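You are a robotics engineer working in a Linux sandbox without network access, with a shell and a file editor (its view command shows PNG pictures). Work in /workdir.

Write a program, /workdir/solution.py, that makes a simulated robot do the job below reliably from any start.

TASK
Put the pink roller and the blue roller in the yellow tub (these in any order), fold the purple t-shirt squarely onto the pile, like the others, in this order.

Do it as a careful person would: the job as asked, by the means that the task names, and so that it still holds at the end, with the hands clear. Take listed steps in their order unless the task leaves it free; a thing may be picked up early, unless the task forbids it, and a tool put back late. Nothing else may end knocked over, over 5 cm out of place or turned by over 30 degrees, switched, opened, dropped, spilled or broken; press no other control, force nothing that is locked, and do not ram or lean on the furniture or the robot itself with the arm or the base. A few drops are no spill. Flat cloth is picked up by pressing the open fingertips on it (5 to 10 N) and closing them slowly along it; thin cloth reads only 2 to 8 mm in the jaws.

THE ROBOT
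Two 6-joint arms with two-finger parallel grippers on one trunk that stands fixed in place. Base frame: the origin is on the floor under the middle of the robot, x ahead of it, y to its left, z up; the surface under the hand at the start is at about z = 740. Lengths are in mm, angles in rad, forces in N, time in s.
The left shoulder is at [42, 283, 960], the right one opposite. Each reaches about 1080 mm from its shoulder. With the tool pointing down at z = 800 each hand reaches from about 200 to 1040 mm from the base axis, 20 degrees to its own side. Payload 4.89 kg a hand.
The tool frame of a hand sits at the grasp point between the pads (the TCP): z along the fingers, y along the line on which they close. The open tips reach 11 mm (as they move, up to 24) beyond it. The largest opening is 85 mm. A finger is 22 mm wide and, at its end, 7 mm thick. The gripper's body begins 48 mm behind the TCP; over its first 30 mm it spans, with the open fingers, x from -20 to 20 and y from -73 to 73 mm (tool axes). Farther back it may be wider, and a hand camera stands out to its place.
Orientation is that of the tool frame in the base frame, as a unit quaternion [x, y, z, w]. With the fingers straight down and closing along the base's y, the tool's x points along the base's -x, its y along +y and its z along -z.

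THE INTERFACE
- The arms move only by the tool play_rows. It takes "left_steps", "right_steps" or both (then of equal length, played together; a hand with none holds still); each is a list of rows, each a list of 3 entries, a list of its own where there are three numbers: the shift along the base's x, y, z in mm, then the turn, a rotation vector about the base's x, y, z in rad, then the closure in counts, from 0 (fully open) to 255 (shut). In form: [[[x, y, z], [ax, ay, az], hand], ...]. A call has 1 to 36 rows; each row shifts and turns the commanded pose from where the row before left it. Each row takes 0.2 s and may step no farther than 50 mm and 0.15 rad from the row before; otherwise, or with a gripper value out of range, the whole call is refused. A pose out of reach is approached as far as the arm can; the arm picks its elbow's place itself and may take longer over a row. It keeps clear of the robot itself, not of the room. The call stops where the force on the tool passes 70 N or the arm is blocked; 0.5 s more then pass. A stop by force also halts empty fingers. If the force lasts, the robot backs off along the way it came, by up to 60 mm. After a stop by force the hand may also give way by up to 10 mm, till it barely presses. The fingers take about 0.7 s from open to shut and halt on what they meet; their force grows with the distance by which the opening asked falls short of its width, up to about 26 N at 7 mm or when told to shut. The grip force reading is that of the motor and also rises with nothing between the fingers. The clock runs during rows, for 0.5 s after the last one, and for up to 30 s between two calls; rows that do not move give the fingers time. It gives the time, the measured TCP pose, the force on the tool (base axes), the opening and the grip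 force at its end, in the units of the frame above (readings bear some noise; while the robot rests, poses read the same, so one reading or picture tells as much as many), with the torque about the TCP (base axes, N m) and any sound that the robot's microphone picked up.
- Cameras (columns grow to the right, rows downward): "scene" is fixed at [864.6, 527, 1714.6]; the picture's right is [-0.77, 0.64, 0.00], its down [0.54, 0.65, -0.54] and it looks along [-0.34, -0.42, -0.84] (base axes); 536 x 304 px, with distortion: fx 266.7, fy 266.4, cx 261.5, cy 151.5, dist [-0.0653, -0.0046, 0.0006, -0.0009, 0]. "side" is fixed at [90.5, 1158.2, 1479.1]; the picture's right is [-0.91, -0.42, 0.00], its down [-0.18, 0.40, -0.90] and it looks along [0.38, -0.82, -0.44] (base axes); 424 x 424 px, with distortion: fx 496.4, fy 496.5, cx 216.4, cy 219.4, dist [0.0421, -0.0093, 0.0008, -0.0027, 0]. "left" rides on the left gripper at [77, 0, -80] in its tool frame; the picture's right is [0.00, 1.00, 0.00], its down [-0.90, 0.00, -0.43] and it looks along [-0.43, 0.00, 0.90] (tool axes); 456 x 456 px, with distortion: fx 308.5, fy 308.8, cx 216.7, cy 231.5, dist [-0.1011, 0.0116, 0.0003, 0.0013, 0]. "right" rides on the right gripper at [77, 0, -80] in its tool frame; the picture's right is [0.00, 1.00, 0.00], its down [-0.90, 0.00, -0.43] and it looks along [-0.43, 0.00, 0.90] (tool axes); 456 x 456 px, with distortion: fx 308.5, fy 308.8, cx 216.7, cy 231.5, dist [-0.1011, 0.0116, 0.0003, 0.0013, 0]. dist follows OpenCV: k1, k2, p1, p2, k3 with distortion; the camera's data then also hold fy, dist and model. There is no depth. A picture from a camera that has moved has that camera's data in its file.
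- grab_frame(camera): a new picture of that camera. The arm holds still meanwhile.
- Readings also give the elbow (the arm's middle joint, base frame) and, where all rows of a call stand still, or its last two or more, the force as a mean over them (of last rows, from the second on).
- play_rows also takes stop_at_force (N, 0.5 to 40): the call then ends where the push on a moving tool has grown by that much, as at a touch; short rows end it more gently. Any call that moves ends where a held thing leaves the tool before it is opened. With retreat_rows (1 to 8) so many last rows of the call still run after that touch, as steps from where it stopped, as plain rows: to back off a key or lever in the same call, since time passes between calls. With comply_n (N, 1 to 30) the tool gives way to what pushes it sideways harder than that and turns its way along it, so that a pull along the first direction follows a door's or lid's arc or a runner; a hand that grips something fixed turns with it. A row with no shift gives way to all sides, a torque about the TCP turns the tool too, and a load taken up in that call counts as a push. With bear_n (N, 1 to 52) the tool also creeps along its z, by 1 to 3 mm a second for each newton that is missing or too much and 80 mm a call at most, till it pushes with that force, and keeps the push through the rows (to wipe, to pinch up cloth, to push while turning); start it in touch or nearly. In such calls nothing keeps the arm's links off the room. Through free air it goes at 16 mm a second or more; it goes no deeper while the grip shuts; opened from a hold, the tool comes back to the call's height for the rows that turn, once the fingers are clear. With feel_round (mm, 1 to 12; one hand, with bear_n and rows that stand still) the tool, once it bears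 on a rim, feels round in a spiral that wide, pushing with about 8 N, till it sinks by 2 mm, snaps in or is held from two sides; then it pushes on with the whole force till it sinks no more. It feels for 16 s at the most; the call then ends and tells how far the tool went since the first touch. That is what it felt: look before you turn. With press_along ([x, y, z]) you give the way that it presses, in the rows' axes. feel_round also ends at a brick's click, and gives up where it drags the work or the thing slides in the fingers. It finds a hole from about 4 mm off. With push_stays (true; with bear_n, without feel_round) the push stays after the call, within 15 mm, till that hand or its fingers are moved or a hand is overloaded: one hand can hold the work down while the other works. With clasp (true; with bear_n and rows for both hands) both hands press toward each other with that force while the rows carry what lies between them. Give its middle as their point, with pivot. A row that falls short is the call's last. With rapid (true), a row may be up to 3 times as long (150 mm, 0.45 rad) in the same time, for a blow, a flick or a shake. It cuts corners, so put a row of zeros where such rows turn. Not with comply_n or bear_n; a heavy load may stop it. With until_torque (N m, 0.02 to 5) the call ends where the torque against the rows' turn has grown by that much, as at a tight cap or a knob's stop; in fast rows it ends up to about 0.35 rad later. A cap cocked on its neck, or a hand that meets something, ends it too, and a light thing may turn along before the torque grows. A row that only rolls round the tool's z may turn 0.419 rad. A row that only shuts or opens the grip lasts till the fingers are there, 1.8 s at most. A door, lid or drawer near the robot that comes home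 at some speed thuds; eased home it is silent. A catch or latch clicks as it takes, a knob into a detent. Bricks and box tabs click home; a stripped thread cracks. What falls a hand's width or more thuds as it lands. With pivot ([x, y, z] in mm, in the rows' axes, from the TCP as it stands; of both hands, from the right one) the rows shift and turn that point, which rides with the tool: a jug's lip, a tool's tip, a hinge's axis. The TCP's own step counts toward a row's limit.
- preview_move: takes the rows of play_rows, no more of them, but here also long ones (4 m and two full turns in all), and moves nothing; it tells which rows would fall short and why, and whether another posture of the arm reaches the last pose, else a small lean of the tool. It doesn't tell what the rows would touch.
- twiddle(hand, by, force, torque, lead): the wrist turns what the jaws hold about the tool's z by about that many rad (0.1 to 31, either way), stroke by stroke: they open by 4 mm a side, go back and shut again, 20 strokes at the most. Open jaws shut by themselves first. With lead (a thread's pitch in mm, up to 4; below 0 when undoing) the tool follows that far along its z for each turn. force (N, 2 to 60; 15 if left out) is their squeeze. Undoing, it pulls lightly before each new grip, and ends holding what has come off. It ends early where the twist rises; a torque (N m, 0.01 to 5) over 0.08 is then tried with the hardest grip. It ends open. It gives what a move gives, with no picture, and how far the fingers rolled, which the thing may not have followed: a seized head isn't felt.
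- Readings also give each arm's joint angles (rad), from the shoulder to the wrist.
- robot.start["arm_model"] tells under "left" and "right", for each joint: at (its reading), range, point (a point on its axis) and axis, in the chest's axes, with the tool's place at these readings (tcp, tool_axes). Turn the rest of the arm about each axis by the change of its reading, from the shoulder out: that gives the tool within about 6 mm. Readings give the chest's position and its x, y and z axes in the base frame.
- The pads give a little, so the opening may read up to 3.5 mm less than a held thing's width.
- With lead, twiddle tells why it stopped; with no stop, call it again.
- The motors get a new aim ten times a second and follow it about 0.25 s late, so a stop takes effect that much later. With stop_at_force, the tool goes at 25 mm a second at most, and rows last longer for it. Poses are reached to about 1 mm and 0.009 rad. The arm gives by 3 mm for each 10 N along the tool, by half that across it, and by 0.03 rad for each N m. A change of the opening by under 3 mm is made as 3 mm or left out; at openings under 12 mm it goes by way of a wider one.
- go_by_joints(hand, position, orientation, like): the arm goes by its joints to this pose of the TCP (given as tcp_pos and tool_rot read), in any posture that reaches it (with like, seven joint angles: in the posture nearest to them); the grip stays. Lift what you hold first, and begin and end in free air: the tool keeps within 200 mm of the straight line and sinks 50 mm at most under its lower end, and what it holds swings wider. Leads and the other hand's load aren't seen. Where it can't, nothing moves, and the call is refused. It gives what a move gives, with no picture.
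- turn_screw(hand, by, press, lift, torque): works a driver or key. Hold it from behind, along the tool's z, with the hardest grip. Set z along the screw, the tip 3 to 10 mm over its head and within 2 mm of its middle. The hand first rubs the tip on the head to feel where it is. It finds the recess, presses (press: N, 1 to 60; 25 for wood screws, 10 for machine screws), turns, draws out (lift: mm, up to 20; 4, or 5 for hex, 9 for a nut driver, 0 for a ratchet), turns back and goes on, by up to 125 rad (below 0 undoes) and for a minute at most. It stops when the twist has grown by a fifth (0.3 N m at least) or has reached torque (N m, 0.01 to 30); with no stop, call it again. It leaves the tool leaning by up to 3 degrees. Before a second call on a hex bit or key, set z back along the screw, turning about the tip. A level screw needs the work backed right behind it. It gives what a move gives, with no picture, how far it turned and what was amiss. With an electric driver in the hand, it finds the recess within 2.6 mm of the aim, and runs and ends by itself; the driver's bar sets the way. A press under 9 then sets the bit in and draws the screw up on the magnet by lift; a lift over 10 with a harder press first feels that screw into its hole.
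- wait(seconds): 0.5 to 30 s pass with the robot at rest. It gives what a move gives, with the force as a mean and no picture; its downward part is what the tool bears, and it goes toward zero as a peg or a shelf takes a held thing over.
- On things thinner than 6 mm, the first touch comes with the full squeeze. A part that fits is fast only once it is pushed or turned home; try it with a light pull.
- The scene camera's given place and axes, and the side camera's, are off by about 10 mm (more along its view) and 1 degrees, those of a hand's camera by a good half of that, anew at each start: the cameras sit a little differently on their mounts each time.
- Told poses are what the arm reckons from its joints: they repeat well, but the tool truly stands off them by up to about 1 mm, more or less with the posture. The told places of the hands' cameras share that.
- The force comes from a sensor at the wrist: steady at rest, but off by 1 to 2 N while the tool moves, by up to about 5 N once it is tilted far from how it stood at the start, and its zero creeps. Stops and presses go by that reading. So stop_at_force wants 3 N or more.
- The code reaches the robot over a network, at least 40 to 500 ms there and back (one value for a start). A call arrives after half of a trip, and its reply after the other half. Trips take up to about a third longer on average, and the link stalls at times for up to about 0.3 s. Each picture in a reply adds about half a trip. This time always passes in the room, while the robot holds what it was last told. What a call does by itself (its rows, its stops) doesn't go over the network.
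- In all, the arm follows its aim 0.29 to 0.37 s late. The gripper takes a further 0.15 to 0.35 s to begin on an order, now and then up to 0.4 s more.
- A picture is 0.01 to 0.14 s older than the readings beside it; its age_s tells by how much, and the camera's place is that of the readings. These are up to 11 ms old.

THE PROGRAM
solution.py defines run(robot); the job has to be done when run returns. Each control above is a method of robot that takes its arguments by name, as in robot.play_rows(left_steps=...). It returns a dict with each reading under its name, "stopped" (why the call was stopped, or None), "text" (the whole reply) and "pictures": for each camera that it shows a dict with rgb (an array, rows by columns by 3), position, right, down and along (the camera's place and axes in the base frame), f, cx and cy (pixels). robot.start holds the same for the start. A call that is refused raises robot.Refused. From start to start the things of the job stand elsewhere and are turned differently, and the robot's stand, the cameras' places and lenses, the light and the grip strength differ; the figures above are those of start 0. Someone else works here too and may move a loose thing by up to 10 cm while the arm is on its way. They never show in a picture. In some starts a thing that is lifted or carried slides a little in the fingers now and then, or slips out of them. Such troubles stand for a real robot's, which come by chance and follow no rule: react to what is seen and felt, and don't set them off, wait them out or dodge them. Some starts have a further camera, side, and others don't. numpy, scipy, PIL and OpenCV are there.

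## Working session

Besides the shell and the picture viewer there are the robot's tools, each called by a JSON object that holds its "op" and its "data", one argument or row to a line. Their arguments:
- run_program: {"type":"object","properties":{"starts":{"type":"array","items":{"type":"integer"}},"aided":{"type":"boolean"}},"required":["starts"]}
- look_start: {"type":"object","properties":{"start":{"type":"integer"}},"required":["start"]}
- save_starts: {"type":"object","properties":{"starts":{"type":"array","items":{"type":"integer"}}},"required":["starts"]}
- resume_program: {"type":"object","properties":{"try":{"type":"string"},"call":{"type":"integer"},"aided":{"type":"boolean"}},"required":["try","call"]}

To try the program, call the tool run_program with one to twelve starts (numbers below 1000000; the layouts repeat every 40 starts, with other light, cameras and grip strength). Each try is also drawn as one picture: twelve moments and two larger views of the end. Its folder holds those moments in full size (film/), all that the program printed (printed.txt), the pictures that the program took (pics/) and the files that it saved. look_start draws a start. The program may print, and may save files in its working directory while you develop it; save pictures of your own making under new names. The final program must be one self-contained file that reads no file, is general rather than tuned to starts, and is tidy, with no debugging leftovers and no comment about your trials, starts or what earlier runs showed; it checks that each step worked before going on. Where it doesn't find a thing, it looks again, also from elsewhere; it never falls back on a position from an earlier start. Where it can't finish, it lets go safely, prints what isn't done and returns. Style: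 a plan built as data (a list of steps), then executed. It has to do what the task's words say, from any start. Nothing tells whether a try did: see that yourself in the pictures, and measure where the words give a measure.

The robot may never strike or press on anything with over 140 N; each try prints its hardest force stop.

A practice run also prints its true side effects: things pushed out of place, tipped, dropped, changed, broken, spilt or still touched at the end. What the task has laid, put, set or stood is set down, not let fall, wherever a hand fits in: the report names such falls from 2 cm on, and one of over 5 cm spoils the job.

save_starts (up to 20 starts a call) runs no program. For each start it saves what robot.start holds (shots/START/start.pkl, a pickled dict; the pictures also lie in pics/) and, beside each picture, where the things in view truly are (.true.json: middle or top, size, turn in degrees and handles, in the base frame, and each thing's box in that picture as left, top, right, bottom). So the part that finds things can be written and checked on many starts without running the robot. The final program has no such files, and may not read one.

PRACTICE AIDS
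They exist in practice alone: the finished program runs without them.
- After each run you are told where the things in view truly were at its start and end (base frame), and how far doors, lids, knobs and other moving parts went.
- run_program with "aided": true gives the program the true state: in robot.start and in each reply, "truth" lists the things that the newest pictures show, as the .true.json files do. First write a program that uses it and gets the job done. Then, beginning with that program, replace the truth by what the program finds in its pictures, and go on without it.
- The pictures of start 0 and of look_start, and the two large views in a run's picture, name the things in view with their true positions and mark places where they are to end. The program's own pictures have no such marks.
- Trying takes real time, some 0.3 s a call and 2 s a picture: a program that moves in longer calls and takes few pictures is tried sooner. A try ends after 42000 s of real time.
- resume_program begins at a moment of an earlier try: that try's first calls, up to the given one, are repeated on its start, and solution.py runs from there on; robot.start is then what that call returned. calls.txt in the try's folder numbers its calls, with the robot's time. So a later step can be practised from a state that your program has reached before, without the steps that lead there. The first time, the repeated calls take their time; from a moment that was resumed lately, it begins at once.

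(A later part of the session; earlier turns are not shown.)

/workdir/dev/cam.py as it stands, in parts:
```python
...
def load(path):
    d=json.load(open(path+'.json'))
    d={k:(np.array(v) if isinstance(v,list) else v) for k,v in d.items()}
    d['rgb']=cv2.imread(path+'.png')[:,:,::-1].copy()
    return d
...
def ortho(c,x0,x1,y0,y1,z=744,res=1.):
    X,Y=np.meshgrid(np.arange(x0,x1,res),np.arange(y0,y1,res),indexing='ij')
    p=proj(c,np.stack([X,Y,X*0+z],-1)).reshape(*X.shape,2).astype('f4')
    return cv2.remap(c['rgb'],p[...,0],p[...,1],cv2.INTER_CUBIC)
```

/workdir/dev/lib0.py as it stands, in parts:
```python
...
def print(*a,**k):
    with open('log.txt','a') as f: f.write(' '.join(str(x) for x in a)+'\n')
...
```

View /workdir/v/a.png

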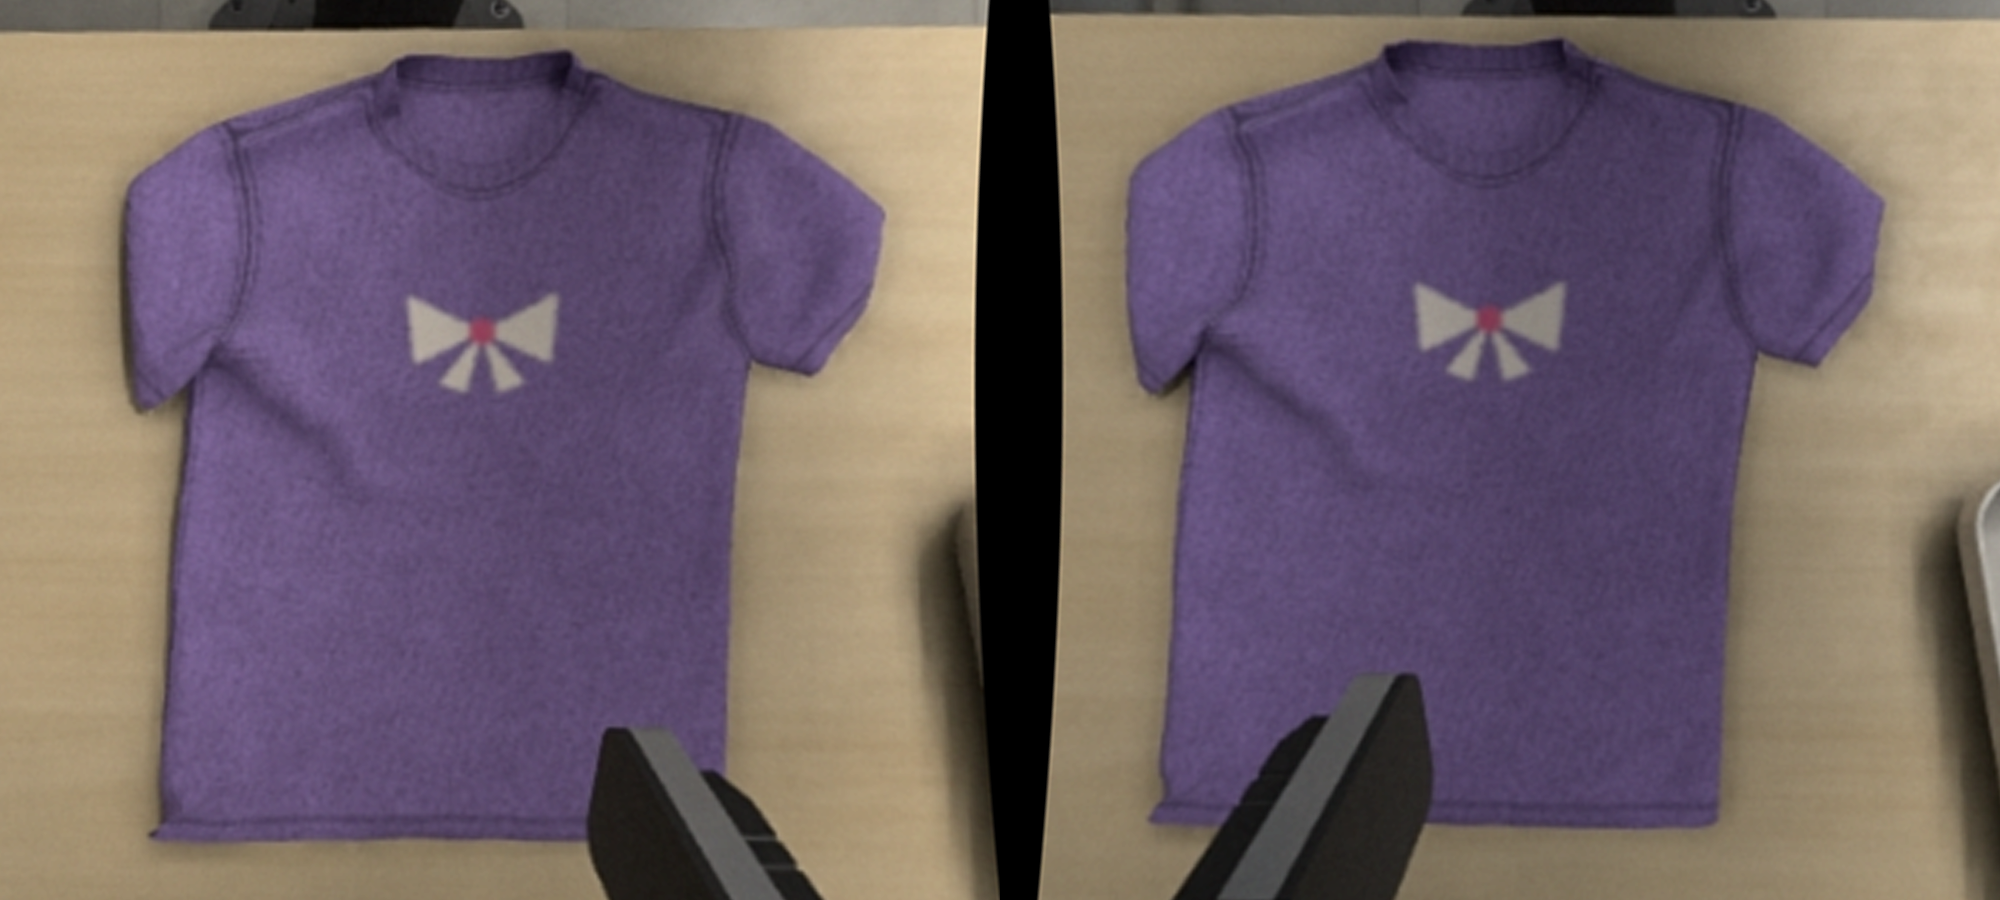

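```bash
cd /workdir && ls && ls dev runs && cat dev/lib0.py && cat dev/cam.py && cat dev/sheet.py
```

```text
dev
ov.py
pics
runs
shots
solution.py
start0
v
dev:
cam.py
e1.py
e2.py
e3.py
lib0.py
sheet.py

runs:
003_start0
004_start23
005_start0
006_start0
006_start17
006_start3
006_start9
007_start0
007_start17
007_start3
007_start9
008_start3
009_start3
import numpy as np, time, cv2, pickle, json
from scipy.spatial.transform import Rotation as Rot
from scipy import ndimage as ndi
np.set_printoptions(suppress=True,precision=1,linewidth=200)
def print(*a,**k):
    with open('log.txt','a') as f: f.write(' '.join(str(x) for x in a)+'\n')
DOWN=Rot.from_quat([0,1,0,0])
HANDS=('left','right')
SIDE={'left':1,'right':-1}
def P(x,y,z,yaw=0.,tx=0.,ty=0.): return np.array([x,y,z,yaw,tx,ty],float)
def rot_of(p): return Rot.from_rotvec([p[5],-p[4],0])*Rot.from_euler('z',p[3])*DOWN
def pose_of(pos,quat,near=0.):
    R=Rot.from_quat(quat); z=R.apply([0,0,1]); h=np.hypot(z[0],z[1]); a=np.arctan2(h,-z[2])
    t=z[:2]*a/max(h,1e-9)
    yaw=(Rot.from_rotvec([t[1],-t[0],0]).inv()*R*DOWN.inv()).as_rotvec()[2]
    yaw=near+(yaw-near+np.pi)%(2*np.pi)-np.pi
    return np.array([*pos,yaw,*t])
def counts(mm): return int(np.clip(round(255*(1-mm/85)),0,255))
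class Rig:
    def __init__(s,robot):
        s.r=robot; s.last=robot.start
        if 'left_tcp_pos' not in s.last: s.last=robot.wait(seconds=0.5)
        s.grip={h:(255 if s.last[h+'_gripper_force']>10 else counts(s.last[h+'_opening'])) for h in HANDS}
        s.t0=time.time(); s.n=0; s.aim={h:s.pose(h) for h in HANDS}; s.seen=s.last.get('truth'); s.white={}
    def pose(s,h): return pose_of(s.last[h+'_tcp_pos'],s.last[h+'_tool_rot'])
    def force(s,h): return np.array(s.last[h+'_ft_force'])
    def opening(s,h): return s.last[h+'_opening']
    def play(s,rows,**kw):
        n=len(next(iter(rows.values())))
        for k in range(0,n,36):
            t=time.time()
            s.last=s.r.play_rows(**{h+'_steps':v[k:k+36] for h,v in rows.items()},**kw); s.n+=1
            print(f"#{s.n} t={s.last['t']} rows={min(36,n-k)} real={time.time()-t:.0f}",*[f"{h[0]}:{s.pose(h)[:3]} F{s.force(h)} o={s.opening(h)}" for h in rows],kw or '',(s.last['stopped'] or '')[:70],flush=True)
            extra=[l for l in s.last['text'].split('\n') if not l.startswith(('t:','left_','right_','chest','left joints','right joints','stopped'))]
            if extra: print('   ',extra)
            if s.last['stopped']: break
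        for h,v in rows.items(): s.grip[h]=v[min(k+35,n-1)][2]
        if 'truth' in s.last: s.seen=s.last['truth']
        return s.last['stopped']
    def go(s,*legs,step=48,**kw):
        """legs: dicts hand->pose, optional 'grip':{hand:counts}, 'step', 'rows'"""
        hands=[h for h in HANDS if any(h in l or h in l.get('grip',{}) for l in legs)]
        cur={h:s.aim[h] for h in hands}; grip=dict(s.grip); rows={h:[] for h in hands}
        turn=.4 if kw.get('rapid') else .135
        for l in legs:
            grip.update(l.get('grip',{}))
            tg={h:np.array(l.get(h,cur[h]),float) for h in hands}
            n=l.get('rows',1)
            for h in hands:
                d=tg[h]-cur[h]
                n=max(n,int(np.ceil(np.linalg.norm(d[:3])/l.get('step',step)-1e-6)),int(np.ceil(np.linalg.norm(d[3:])/turn)))
            for h in hands:
                d=(tg[h]-cur[h])/n
                for i in range(n):
                    a,b=cur[h]+d*i,cur[h]+d*(i+1)
                    rows[h].append([d[:3].tolist(),(rot_of(b)*rot_of(a).inv()).as_rotvec().tolist(),int(grip[h])])
            cur=tg
        why=s.play(rows,**kw)
        for h in hands: s.aim[h]=s.pose(h) if why else cur[h]
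        return why
    def look(s,cam):
        r=s.r.grab_frame(camera=cam); s.n+=1
        if 'truth' in r: s.seen=r['truth']
        print(f'#{s.n} picture {cam}')
        return r['pictures'][cam]
def thing(truth,word):
    return next((t for t in truth if word in t['name'] and 'centre' in t),None)

TZ=740.
def tip(op): return float(np.interp(op,[0,20,40,60,85],[23.8,23.8,22.1,18.5,10.7]))
def Kof(c): return np.array([[c['f'],0,c['cx']],[0,c['fy'],c['cy']],[0,0,1]])
def rays(c,px):
    n=cv2.undistortPoints(np.array(px,float).reshape(-1,1,2),Kof(c),np.array(c['dist'],float)).reshape(-1,2)
    return n[:,:1]*c['right']+n[:,1:]*c['down']+c['along']
def onz(c,px,z):
    r=rays(c,px); return c['position']+r*((z-c['position'][2])/r[:,2:])
def chroma(c):
    L=np.log(cv2.GaussianBlur(c['rgb'].astype('f4'),(0,0),1.0)+2)
    uv=np.dstack([L[...,0]-L[...,1],L[...,2]-L[...,1]])
    m=(uv[...,1]<-0.1)&(uv[...,1]>-0.5)&(L[...,1]>3.8)
    return uv-(np.median(uv[m],0) if m.sum()>500 else [.12,-.22]),L[...,1]
def purple(c):
    uv,L=chroma(c); m=(uv[...,1]>.42)&(uv[...,0]>-.08)&(uv[...,0]<.2)&(L>2.6)
    lab,n=ndi.label(ndi.binary_opening(m,iterations=1))
    return lab==1+np.argmax(np.bincount(lab.ravel())[1:])
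def reach_need(h,p):
    R=rot_of(p); z=R.apply([0,0,1]); w=p[:3]-242*z-[60,420*SIDE[h],960]
    r=np.hypot(w[0],w[1]); pan=np.arctan2(w[1],w[0])+SIDE[h]*np.arcsin(min(1,133.3/r))
    n=np.array([-np.sin(pan),np.cos(pan),0]); a=np.cross(z,n); a/=np.linalg.norm(a)
    w1=w-100*a; w1-=n*(w1@n)
    return np.linalg.norm(w1)
def lean(h,p,lim=795):
    p=np.array(p,float); d=p[:2]-[60,420*SIDE[h]]; d/=np.linalg.norm(d); t0=p[4:].copy()
    for t in np.arange(0,1.3,.05):
        p[4:]=t0+d*t
        if reach_need(h,p)<lim: break
    return p
def wrap(a,lo=-np.pi/2,per=np.pi): return lo+(a-lo)%per
def shirt(g):
    t=thing(g.seen or [],'purple')
    if t: print('   TRUTH',t['own_corners'],'neck',t['neck'],'open',t['lies_open'])
    return t
def view(h,x,y,z,t=-.44):
    p=P(x,y,z,0,t); p[:3]-=rot_of(p).apply([77,0,-80]); return p
def pinch(g,pts,op=40,press=2.5,layer=4):
    up={h:P(*p[:2],TZ+tip(op)+45,*p[3:]) for h,p in pts.items()}
    hi={h:P(*p[:2],max(g.aim[h][2]-100,TZ+120),*p[3:]) for h,p in pts.items()}
    dn={h:P(*p[:2],TZ+tip(op)+layer-press,*p[3:]) for h,p in pts.items()}
    g.go({**hi,'grip':{h:counts(op) for h in pts}},up,{**dn,'step':16})
    g.go({'grip':{h:255 for h in pts},**{h:dn[h]+[0,0,1.0,0,0,0] for h in pts}})
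def find_pile(c):
    uv,L=chroma(c); m=(np.hypot(uv[...,0]-.22,uv[...,1]-.31)<.14)&(L>2.6)
    lab,n=ndi.label(ndi.binary_opening(m,iterations=1)); m=lab==1+np.argmax(np.bincount(lab.ravel())[1:])
    Q=onz(c,np.argwhere(m)[:,::-1],776)[:,:2]; r=cv2.minAreaRect(Q.astype('f4')); print('pile',r); return np.array(r[0])

def both(f): return {h:f(h) for h in HANDS}
def lay(g,xe,yc,sep,hang=470):
    yaw=both(lambda h:-SIDE[h]*np.pi/2)
    g.go(both(lambda h:g.aim[h]+[0,0,60,0,0,0]),both(lambda h:lean(h,P(xe+380,yc+SIDE[h]*(sep/2-12),TZ+hang+50,yaw[h]))))
    g.go(both(lambda h:g.aim[h]+[0,SIDE[h]*25,0,0,0,0]),stop_at_force=3)
    g.look('side');shirt(g)
    Y=both(lambda h:g.aim[h][1])
    g.go(both(lambda h:lean(h,P(xe+520,Y[h],TZ+hang,yaw[h]))),both(lambda h:P(xe+70,Y[h],775,yaw[h]))|{'step':40})
    g.go({'grip':both(lambda h:counts(40))},both(lambda h:g.aim[h]+[-20,0,60,0,0,0]),both(lambda h:view(h,xe+280,yc+SIDE[h]*130,1260,-.4))|{'grip':both(lambda h:0)})
    g.look('left'); g.look('right'); return shirt(g)
import json,cv2,numpy as np
def load(path):
    d=json.load(open(path+'.json'))
    d={k:(np.array(v) if isinstance(v,list) else v) for k,v in d.items()}
    d['rgb']=cv2.imread(path+'.png')[:,:,::-1].copy()
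    return d
def K(c): return np.array([[c['f'],0,c['cx']],[0,c['fy'],c['cy']],[0,0,1]])
def rays(c,px):
    n=cv2.undistortPoints(np.array(px,float).reshape(-1,1,2),K(c),np.array(c['dist'],float)).reshape(-1,2)
    return n[:,:1]*c['right']+n[:,1:]*c['down']+c['along']
def onz(c,px,z):
    r=rays(c,px); return c['position']+r*((z-c['position'][2])/r[:,2:])
def onx(c,px,x):
    r=rays(c,px); return c['position']+r*((x-c['position'][0])/r[:,:1])
def tri(cs,pxs):
    A=np.zeros((3,3));b=np.zeros(3)
    for c,p in zip(cs,pxs):
        r=rays(c,[p])[0];r/=np.linalg.norm(r);M=np.eye(3)-np.outer(r,r);A+=M;b+=M@c['position']
    return np.linalg.solve(A,b)
def proj(c,P):
    P=np.array(P,float).reshape(-1,3)-c['position']
    q=np.stack([P@c['right'],P@c['down'],P@c['along']],1)
    return cv2.projectPoints(q,np.zeros(3),np.zeros(3),K(c),np.array(c['dist'],float))[0].reshape(-1,2)
def ortho(c,x0,x1,y0,y1,z=744,res=1.):
    X,Y=np.meshgrid(np.arange(x0,x1,res),np.arange(y0,y1,res),indexing='ij')
    p=proj(c,np.stack([X,Y,X*0+z],-1)).reshape(*X.shape,2).astype('f4')
    return cv2.remap(c['rgb'],p[...,0],p[...,1],cv2.INTER_CUBIC)
import cv2,numpy as np,glob,sys,os
def sheet(files,out,cols=4,size=456,gain=None):
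    ims=[]
    for f in files:
        im=cv2.imread(f); k=size/max(im.shape[:2]); im=cv2.resize(im,None,fx=k,fy=k,interpolation=cv2.INTER_AREA if k<1 else cv2.INTER_CUBIC)
        im=np.clip(im*(gain or min(2.2,170/np.percentile(im,90))),0,255).astype('uint8')
        t=np.zeros((size,size,3),'uint8'); t[:im.shape[0],:im.shape[1]]=im[:size,:size]
        lab=f.split('/')[1].split('_',1)[1]+' '+os.path.basename(f)[:-4] if f.startswith('runs') else os.path.basename(f)
        cv2.putText(t,lab,(4,14),0,.5,(0,255,255),1); ims.append(t)
    while len(ims)%cols: ims.append(ims[0]*0)
    cv2.imwrite(out,np.vstack([np.hstack(ims[i:i+cols]) for i in range(0,len(ims),cols)]))
if __name__=='__main__':
    fs=[f for a in sys.argv[3:] for f in sorted(glob.glob(a))]
    sheet(fs,'v/a.png',int(sys.argv[1]),int(sys.argv[2]))
```

```bash
cd /workdir && cat dev/e2.py && cat dev/e3.py && cat shots/0/pics/*scene.true.json | head -100
```

```text
def rollers(g):
    T=g.seen
    g.go({'right':view('right',500,-450,1230,-.25),'left':view('left',500,250,1230,-.25)})
    pile=find_pile(g.look('right')); g.look('left')
    tub=next(t for t in T if t['name']=='roller tub'); tub['centre']=tub['top']
    a=np.radians(tub['yaw']); u=np.array([np.cos(a),np.sin(a)])
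    for k,name in((-1,'pink roller'),(1,'blue roller')):
        r=thing(T,name); yaw=wrap(np.radians(r['yaw']-90)); x,y,_=r['centre']
        g.go({'right':P(x,y,860,yaw),'grip':{'right':counts(55)}},{'right':P(x,y,767,yaw),'step':30})
        g.go({'grip':{'right':255}})
        q=np.array(tub['centre'][:2])+k*27*u; yw=wrap(a-np.pi/2)
        g.go({'right':P(x,y,860,yaw)},{'right':P(*q,860,yw)},{'right':P(*q,773,yw),'step':25})
        g.go({'grip':{'right':counts(43)}},{'right':P(*q,880,yw)})
    return pile,np.array(thing(T,'purple')['centre'])
def tail(g,h,other):
    c=g.look(h); m=purple(c); px=np.argwhere(m)[:,::-1]; Q=onz(c,px,TZ+8)[:,:2]
    d=np.linalg.norm(Q-g.aim[other][:2],axis=1)
    ok=(Q[:,1]-g.aim[other][1])*SIDE[h]>0
    e=Q[np.argmax(d*ok)]; near=Q[np.linalg.norm(Q-e,axis=1)<60]; u=near.mean(0)-e; u/=np.linalg.norm(u)
    print('tail',e,u); shirt(g)
    return e,u
def run(robot):
    g=Rig(robot)
    pile,sh=rollers(g)
    xe=pile[0]-378; yc=pile[1]+440; xc=min(xe+300,760)
    print('site',xe,yc)
    g.go({'left':lean('left',P(*sh[:2],900)),'right':view('right',xc,yc-200,1150)},{'left':lean('left',P(*sh[:2],785)),'step':30})
    g.go({'grip':{'left':255}})
    g.go({'left':lean('left',P(*sh[:2],1000))},{'left':lean('left',P(xc,sh[1],1150))},{'left':lean('left',P(xc,yc+40,1130))},{'left':P(xc,yc+60,1050),'step':30},{'left':P(xc,yc+200,880),'step':35},{'left':P(xc,yc+260,880),'right':view('right',xc,yc-60,1100)})
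    e,u=tail(g,'right','left'); q=e+22*u
    pinch(g,{'right':P(*q,0,wrap(np.arctan2(u[1],u[0]),-.8))})
    g.go({'right':g.aim['right']+[0,0,60,0,0,0],'grip':{'left':0}},{'left':view('left',xc,yc+400,1150)},{'right':lean('right',P(xc-60,yc+80,1430))})
    g.look('side'); shirt(g)
    g.go({'right':lean('right',P(xc,yc+60,1330))},{'right':P(xc,yc-200,1000),'step':40},{'right':P(xc,yc-260,1000),'left':view('left',xc,yc+150,1100)})
    e,u=tail(g,'left','right'); q=e+22*u
    pinch(g,{'left':P(*q,0,wrap(np.arctan2(u[1],u[0]),-2.35))})
    x1=min(xe+430,900)
    g.go({'left':g.aim['left']+[0,0,80,0,0,0]},{'left':lean('left',P(x1,yc+310,1200,g.aim['left'][3])),'right':lean('right',P(x1,yc-210,1200,g.aim['right'][3]))})
    g.look('side'); g.look('scene'); shirt(g)
    g.go({h:g.aim[h]+[0,SIDE[h]*80,0,0,0,0] for h in HANDS},stop_at_force=3)
    g.look('side'); g.look('scene'); shirt(g)
    g.go({h:P(xe+40,g.aim[h][1],790,g.aim[h][3]) for h in HANDS},step=35)
    g.go({'grip':{h:counts(50) for h in HANDS}},{h:g.aim[h]+[0,0,100,0,0,0] for h in HANDS},{h:view(h,xe+280,yc+50+SIDE[h]*170,1280) for h in HANDS})
    g.look('left'); g.look('right'); shirt(g)
    print('real',time.time()-g.t0)
def run(robot):
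    g=Rig(robot)
    xe,yc=300,-41
    pinch(g,{'left':P(432,238,0,-1.1),'right':P(607,15,0,1.9)})
    t=lay(g,xe,yc+30,283)
    a,b=sorted(np.array(t['own_corners'][:2],float),key=lambda p:-p[1]); u=(a-b)[:2]; L=np.linalg.norm(u); u/=L; n=np.array([-u[1],u[0]]); an=np.arctan2(u[1],u[0])-np.pi/2
    pinch(g,{'left':P(*(a[:2]-15*u+8*n),0,an-np.pi/2),'right':P(*(b[:2]+15*u+8*n),0,an+np.pi/2)})
    lay(g,xe,yc,L-30)
    print('real',time.time()-g.t0)
{"time_s": 0.0, "things": [{"name": "pink roller", "centre": [541.0, -128.0, 756.0], "size": [33.0, 33.0, 60.0], "yaw": 36.0, "tilt": 90, "foot_top_z": [740.0, 773.0], "box": [212, 126, 228, 134]}, {"name": "roller tub", "top": [494.0, -425.0, 744.0], "size": [136.0, 96.0], "yaw": -94.0}, {"name": "blue roller", "centre": [603.0, -268.0, 756.0], "size": [33.0, 33.0, 60.0], "yaw": -167.0, "tilt": 90, "foot_top_z": [740.0, 773.0], "box": [186, 111, 198, 125]}, {"name": "purple pyjama t-shirt", "centre": [746.0, 463.0, 770.0], "corners": [[635.0, 515.0, 776.0], [713.0, 339.0, 748.0], [859.0, 405.0, 756.0], [809.0, 557.0, 752.0]], "top_z": 822.0, "own_corners": [[837.0, 398.0, 746.0], [680.0, 378.0, 746.0], [723.0, 406.0, 759.0], [823.0, 492.0, 745.0]], "lies_open": 0.22, "neck": [671.0, 484.0, 745.0], "box": [234, 235, 308, 307]}, {"name": "yellow tub", "centre": [494.0, -425.0, 765.0], "size": [150.0, 110.0, 50.0], "yaw": -94.0, "tilt": 0, "foot_top_z": [740.0, 790.0], "box": [177, 72, 210, 103]}, {"name": "white laundry basket", "centre": [746.0, 444.0, 770.0], "size": [270.0, 250.0, 60.0], "yaw": -2.0, "tilt": 0, "foot_top_z": [740.0, 800.0], "box": [215, 214, 321, 322]}]}
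```

View /workdir/start0/pics/000_side.png

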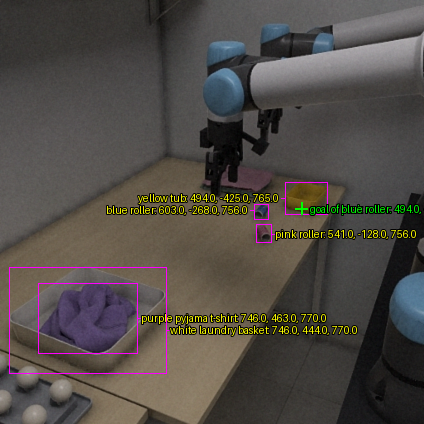

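```bash
cd /workdir && ls runs/007_start3/pics runs/009_start3/pics runs/008_start3/pics | grep png | tr '\n' ' '; python3 dev/sheet.py 4 456 'runs/007_start3/pics/04[34]*.png' 'runs/009_start3/pics/05[89]*.png' 'runs/008_start3/pics/*left.png' 'runs/008_start3/pics/*right.png'; cat runs/009_start3/calls.txt | head -70; cat runs/009_start3/log.txt
```

```text
000_left.png 000_right.png 000_scene.png 000_side.png 002_right.png 003_left.png 021_right.png 027_side.png 030_left.png 035_side.png 036_scene.png 038_side.png 039_scene.png 043_left.png 044_right.png 046_right.png 052_side.png 055_side.png 056_scene.png 058_side.png 062_left.png 063_right.png 047_right.png 054_side.png 058_left.png 059_right.png 066_side.png 070_left.png 071_right.png 1 1.5 s play_rows
2 1.5 s grab_frame
3 1.6 s grab_frame
4 5.1 s play_rows
5 7.0 s play_rows
6 11.8 s play_rows
7 13.8 s play_rows
8 16.2 s play_rows
9 18.1 s play_rows
10 21.3 s play_rows
11 23.1 s play_rows
12 26.2 s play_rows
13 29.2 s play_rows
14 36.3 s play_rows
15 36.4 s grab_frame
16 41.5 s play_rows
17 45.3 s play_rows
18 50.8 s play_rows
19 50.9 s grab_frame
20 56.4 s play_rows
21 56.4 s grab_frame
22 60.8 s play_rows
23 65.2 s play_rows
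24 68.8 s play_rows
25 68.9 s grab_frame
26 69.0 s grab_frame
27 71.0 s play_rows
28 71.0 s grab_frame
29 71.2 s grab_frame
30 75.3 s play_rows
31 81.0 s play_rows
32 81.0 s grab_frame
33 81.1 s grab_frame
34 86.6 s play_rows
35 88.0 s play_rows
36 92.3 s play_rows
37 94.0 s play_rows
38 94.1 s grab_frame
39 98.8 s play_rows
40 103.3 s play_rows
41 103.4 s grab_frame
42 103.5 s grab_frame
43 108.6 s play_rows
44 110.0 s play_rows
45 113.2 s play_rows
46 114.8 s play_rows
47 114.9 s grab_frame
48 119.6 s play_rows
49 124.2 s play_rows
50 124.2 s grab_frame
51 124.3 s grab_frame
#1 t=86.6 rows=24 real=6 l:[432.1 237.8 764.2] F[-1.3 -0.2  5.2] o=41.1 r:[606.5  15.5 764.5] F[-0.4 -0.1  5.8] o=40.7  
#2 t=88.0 rows=1 real=12 l:[431.6 237.6 766.1] F[-0.9 -0.4  5.8] o=2.2 r:[606.   15.5 766.5] F[-1.4 -0.1  5.3] o=2.2  
#3 t=92.3 rows=13 real=29 l:[ 679.9  118.  1259.6] F[ 0.1 -0.2 -0.8] o=2.2 r:[ 680.1 -139.4 1259.3] F[-0.7  0.7 -0.3] o=2.2  
#4 t=94.0 rows=1 real=9 l:[ 679.9  142.5 1259. ] F[ 0.3 -1.5 -0.1] o=2.2 r:[ 679.7 -164.4 1259.8] F[ 0.3  2.2 -0.6] o=2.2 {'stop_at_force': 3} 
#5 picture side
   TRUTH [[623.0, -180.0, 808.0], [656.0, 98.0, 811.0], [720.0, 211.0, 1159.0], [635.0, -210.0, 1133.0]] neck [704.0, -18.0, 1254.0] open 0.12
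#6 t=98.8 rows=20 real=31 l:[370.3 142.5 774.4] F[ 0.1 -1.5  0.2] o=2.2 r:[ 369.8 -164.5  774.9] F[-0.5  1.6  1.6] o=2.2  
#7 t=103.3 rows=16 real=15 l:[ 620.7  117.9 1154.9] F[-0.4 -0.4  0.3] o=84.7 r:[ 620.9 -140.3 1155.1] F[-0.4  0.  -0.1] o=85.1  
#8 picture left
#9 picture right
   TRUTH [[784.0, -215.0, 744.0], [785.0, 116.0, 742.0], [421.0, 205.0, 741.0], [438.0, -188.0, 741.0]] neck [323.0, -16.0, 752.0] open 0.9
#10 t=108.6 rows=22 real=6 l:[778.2  99.6 764.6] F[-0.4 -0.3  4.1] o=40.3 r:[ 776.8 -198.7  764.9] F[-0.7 -0.3  5.1] o=40.0  
#11 t=110.0 rows=1 real=12 l:[778.4  99.3 766.3] F[-1.1 -0.4  5.8] o=3.0 r:[ 776.5 -198.6  766.5] F[-0.9  0.6  6.4] o=2.2  
#12 t=113.2 rows=12 real=24 l:[ 680.8   96.2 1257.7] F[ 0.1 -0.3 -0.2] o=3.0 r:[ 680.1 -178.7 1258.8] F[-0.1  0.  -0.7] o=2.2  
#13 t=114.8 rows=1 real=11 l:[ 680.6  120.7 1258.4] F[ 0.2 -1.6 -0.3] o=3.0 r:[ 680.9 -203.1 1258.6] F[-0.6  1.1 -0.3] o=2.2 {'stop_at_force': 3} 
#14 picture side
   TRUTH [[681.0, -220.0, 1242.0], [682.0, 136.0, 1233.0], [681.0, 155.0, 843.0], [685.0, -193.0, 867.0]] neck [685.0, -19.0, 776.0] open 0.11
#15 t=119.6 rows=20 real=34 l:[371.2 121.2 773.4] F[ 0.9 -1.   1.7] o=3.0 r:[ 370.7 -203.1  774. ] F[0.6 1.3 0.9] o=2.2  
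#16 t=124.2 rows=16 real=14 l:[ 621.5   87.1 1154. ] F[-0.6  0.   0.4] o=85.1 r:[ 621.6 -170.2 1154.6] F[-0.7 -0.1  0.1] o=85.1  
#17 picture left
#18 picture right
   TRUTH [[344.0, -207.0, 757.0], [354.0, 121.0, 755.0], [750.0, 169.0, 754.0], [731.0, -193.0, 759.0]] neck [791.0, -17.0, 742.0] open 0.88
real 207.364807844162
```

View /workdir/v/a.png

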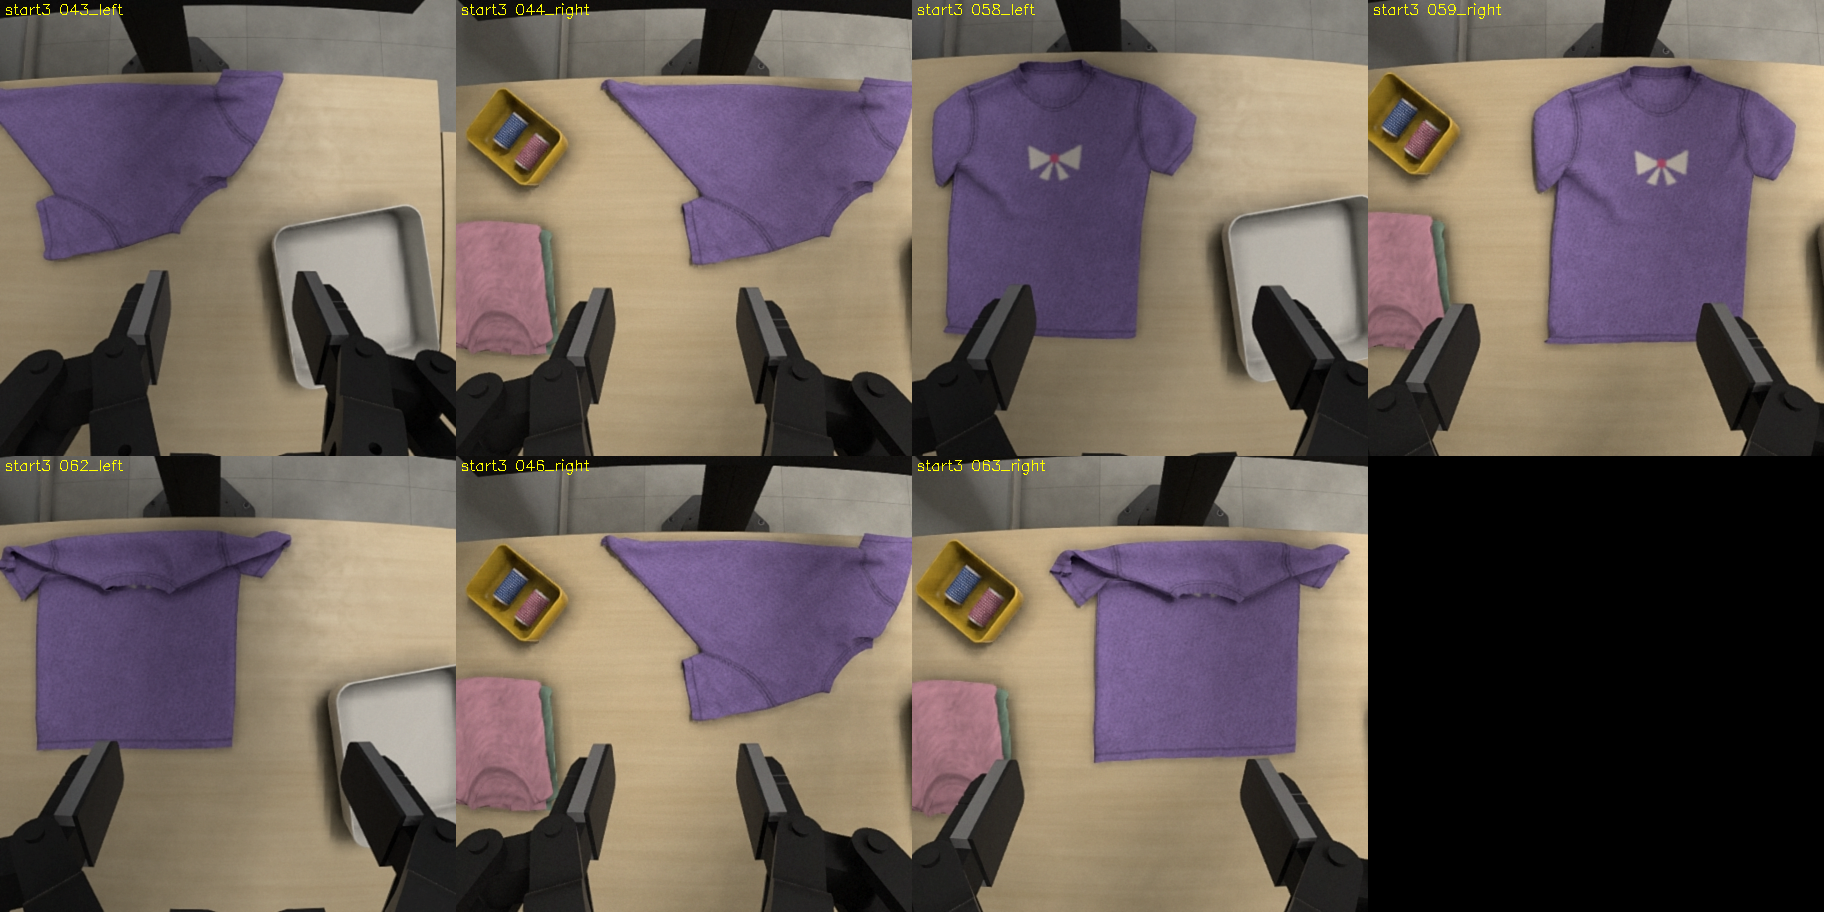

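```bash
cd /workdir && cat > dev/tab.py <<'E'
import json,glob,numpy as np
rows=[]
for s in range(40):
    T={}
    for f in glob.glob(f'shots/{s}/pics/*.true.json'):
        for t in json.load(open(f))['things']: T.setdefault(t['name'],t)
    if s==0: print(list(T))
    b=T['white laundry basket']; tub=T.get('yellow tub') or T.get('roller tub')
    pile=[t for n,t in T.items() if 'pink' in n and 'roller' not in n]
    p=pile[0].get('centre') if pile else None
    rows.append((s,p,b['centre'][:2],b['yaw'],(tub.get('centre') or tub['top'])[:2],tub['yaw'],len(glob.glob(f'shots/{s}/pics/*side.png'))))
for r in rows: print(r)
E
python3 dev/tab.py
```

```text
['pink roller', 'roller tub', 'blue roller', 'purple pyjama t-shirt', 'yellow tub', 'white laundry basket']Traceback (most recent call last):
  File "/workdir/dev/tab.py", line 8, in <module>
    b=T['white laundry basket']; tub=T.get('yellow tub') or T.get('roller tub')
      ~^^^^^^^^^^^^^^^^^^^^^^^^
KeyError: 'white laundry basket'
```

```bash
cd /workdir && cat > dev/tab.py <<'E'
import json,glob,numpy as np,collections
rows=[];names=collections.Counter()
for s in range(40):
    T={}
    for f in glob.glob(f'shots/{s}/pics/*.true.json'):
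        for t in json.load(open(f))['things']: T.setdefault(t['name'],t)
    names.update(list(T))
    b=T.get('white laundry basket',{}); tub=T.get('yellow tub') or T.get('roller tub') or {}
    pile=[t for n,t in T.items() if ('pink' in n or 'green' in n) and 'roller' not in n]
    p=pile[0].get('centre') if pile else None
    rows.append((s,p,b.get('centre'),b.get('yaw'),(tub.get('centre') or tub.get('top')),tub.get('yaw'),len(glob.glob(f'shots/{s}/pics/*side.png'))))
for r in rows: print(r)
print(names)
E
python3 dev/tab.py
```

```text
(0, None, [746.0, 444.0, 770.0], -2.0, [494.0, -425.0, 765.0], -94.0, 1)
(1, None, None, None, [548.0, -436.0, 765.0], -114.0, 1)
(2, [778.0, -481.0, 771.0], None, None, [536.0, -416.0, 765.0], -91.0, 1)
(3, [678.0, -481.0, 771.0], [691.0, 404.0, 770.0], 10.0, [417.0, -435.0, 765.0], -129.0, 1)
(4, [578.0, -581.0, 771.0], [593.0, 317.0, 770.0], -4.0, [369.0, -515.0, 765.0], -88.0, 1)
(5, None, [847.0, 415.0, 770.0], -8.0, [612.0, -398.0, 765.0], -108.0, 1)
(6, [778.0, -481.0, 771.0], [761.0, 410.0, 770.0], 4.0, [535.0, -402.0, 765.0], -107.0, 1)
(7, None, [906.0, 414.0, 770.0], 1.0, [667.0, -381.0, 765.0], -89.0, 1)
(8, [678.0, -581.0, 771.0], [687.0, 299.0, 770.0], -9.0, [433.0, -483.0, 765.0], -94.0, 1)
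(9, [778.0, -481.0, 771.0], [807.0, 421.0, 770.0], 2.0, [523.0, -425.0, 765.0], -82.0, 1)
(10, None, None, None, [679.0, -394.0, 765.0], -116.0, 1)
(11, [628.0, -531.0, 771.0], [693.0, 367.0, 770.0], 8.0, [347.0, -419.0, 765.0], -88.0, 1)
(12, [728.0, -531.0, 771.0], [753.0, 352.0, 770.0], -20.0, [462.0, -394.0, 765.0], -106.0, 1)
(13, [778.0, -481.0, 771.0], [763.0, 409.0, 770.0], -11.0, [530.0, -423.0, 765.0], -116.0, 1)
(14, [678.0, -581.0, 771.0], [740.0, 329.0, 770.0], 7.0, [435.0, -451.0, 765.0], -123.0, 1)
(15, [778.0, -581.0, 771.0], [755.0, 307.0, 770.0], 10.0, [539.0, -451.0, 765.0], -103.0, 1)
(16, None, [863.0, 438.0, 770.0], 0.0, [618.0, -427.0, 765.0], -117.0, 1)
(17, [578.0, -581.0, 771.0], [578.0, 298.0, 770.0], 13.0, [353.0, -483.0, 765.0], -94.0, 1)
(18, [578.0, -581.0, 771.0], [597.0, 322.0, 770.0], -5.0, [329.0, -555.0, 765.0], -100.0, 1)
(19, None, [925.0, 366.0, 770.0], 2.0, [686.0, -475.0, 765.0], -62.0, 1)
(20, None, [678.0, 298.0, 770.0], -17.0, [449.0, -468.0, 765.0], -109.0, 1)
(21, [628.0, -431.0, 771.0], [619.0, 451.0, 770.0], 24.0, [376.0, -348.0, 744.0], -81.0, 1)
(22, None, None, None, [616.0, -450.0, 765.0], -107.0, 1)
(23, None, [857.0, 469.0, 770.0], -6.0, [562.0, -352.0, 765.0], -70.0, 1)
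(24, [778.0, -481.0, 771.0], [794.0, 427.0, 770.0], 4.0, [518.0, -446.0, 765.0], -120.0, 1)
(25, None, None, None, [623.0, -406.0, 765.0], -90.0, 1)
(26, None, None, None, [705.0, -420.0, 765.0], -88.0, 1)
(27, None, None, None, [682.0, -600.0, 765.0], -81.0, 1)
(28, None, [815.0, 461.0, 770.0], 2.0, [559.0, -332.0, 765.0], -95.0, 1)
(29, [678.0, -481.0, 771.0], [695.0, 408.0, 770.0], -11.0, [427.0, -453.0, 765.0], -109.0, 1)
(30, [678.0, -581.0, 771.0], [709.0, 340.0, 770.0], -2.0, [429.0, -439.0, 765.0], -94.0, 1)
(31, [878.0, -580.0, 771.0], [886.0, 314.0, 770.0], 16.0, [601.0, -536.0, 765.0], -68.0, 1)
(32, None, None, None, [616.0, -427.0, 765.0], -102.0, 1)
(33, None, [894.0, 421.0, 770.0], -5.0, [612.0, -409.0, 765.0], -80.0, 1)
(34, [678.0, -681.0, 771.0], [718.0, 241.0, 770.0], 2.0, [407.0, -627.0, 765.0], -102.0, 1)
(35, [678.0, -481.0, 771.0], [701.0, 414.0, 770.0], 8.0, [391.0, -427.0, 765.0], -102.0, 1)
(36, [578.0, -481.0, 771.0], [607.0, 403.0, 770.0], 12.0, [349.0, -368.0, 744.0], -110.0, 1)
(37, [828.0, -431.0, 771.0], [781.0, 488.0, 770.0], -1.0, [589.0, -359.0, 765.0], -76.0, 1)
(38, None, None, None, [640.0, -407.0, 765.0], -109.0, 1)
(39, None, None, None, [692.0, -434.0, 765.0], -104.0, 1)
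Counter({'pink roller': 40, 'blue roller': 40, 'purple pyjama t-shirt': 40, 'roller tub': 39, 'yellow tub': 38, 'white laundry basket': 30, 'folded pink t-shirt': 22, 'folded green t-shirt': 21, 'white globe bulb': 8, 'grey bulb tray': 1})
```

```bash
cd /workdir && cat > dev/o1.py <<'E'
import sys; sys.path.insert(0,'dev')
from cam import *
ims=[]
for f in sys.argv[5:]:
    c=load(f); x0,x1,y0,y1=map(int,sys.argv[1:5])
    o=ortho(c,x0,x1,y0,y1,744,1/1.4)[:,:,::-1].copy()
    o=np.clip(o*min(2.2,190/np.percentile(o,90)),0,255).astype('uint8')
    for x in range(x0-x0%50+50,x1,50):
        cv2.line(o,(0,int((x-x0)*1.4)),(8,int((x-x0)*1.4)),(0,0,0),1); cv2.putText(o,str(x),(10,int((x-x0)*1.4)+4),0,.4,(0,0,0),1)
        for y in range(y0-y0%50+50,y1,50): cv2.circle(o,(int((y-y0)*1.4),int((x-x0)*1.4)),1,(0,255,255),-1)
    for y in range(y0-y0%50+50,y1,50): cv2.putText(o,str(y),(int((y-y0)*1.4)-12,12),0,.4,(0,0,0),1)
    ims.append(o)
cv2.imwrite('v/a.png',np.hstack(ims))
E
python3 dev/o1.py 280 830 -320 300 runs/009_start3/pics/058_left runs/009_start3/pics/059_right
```

```text
(no output)
```

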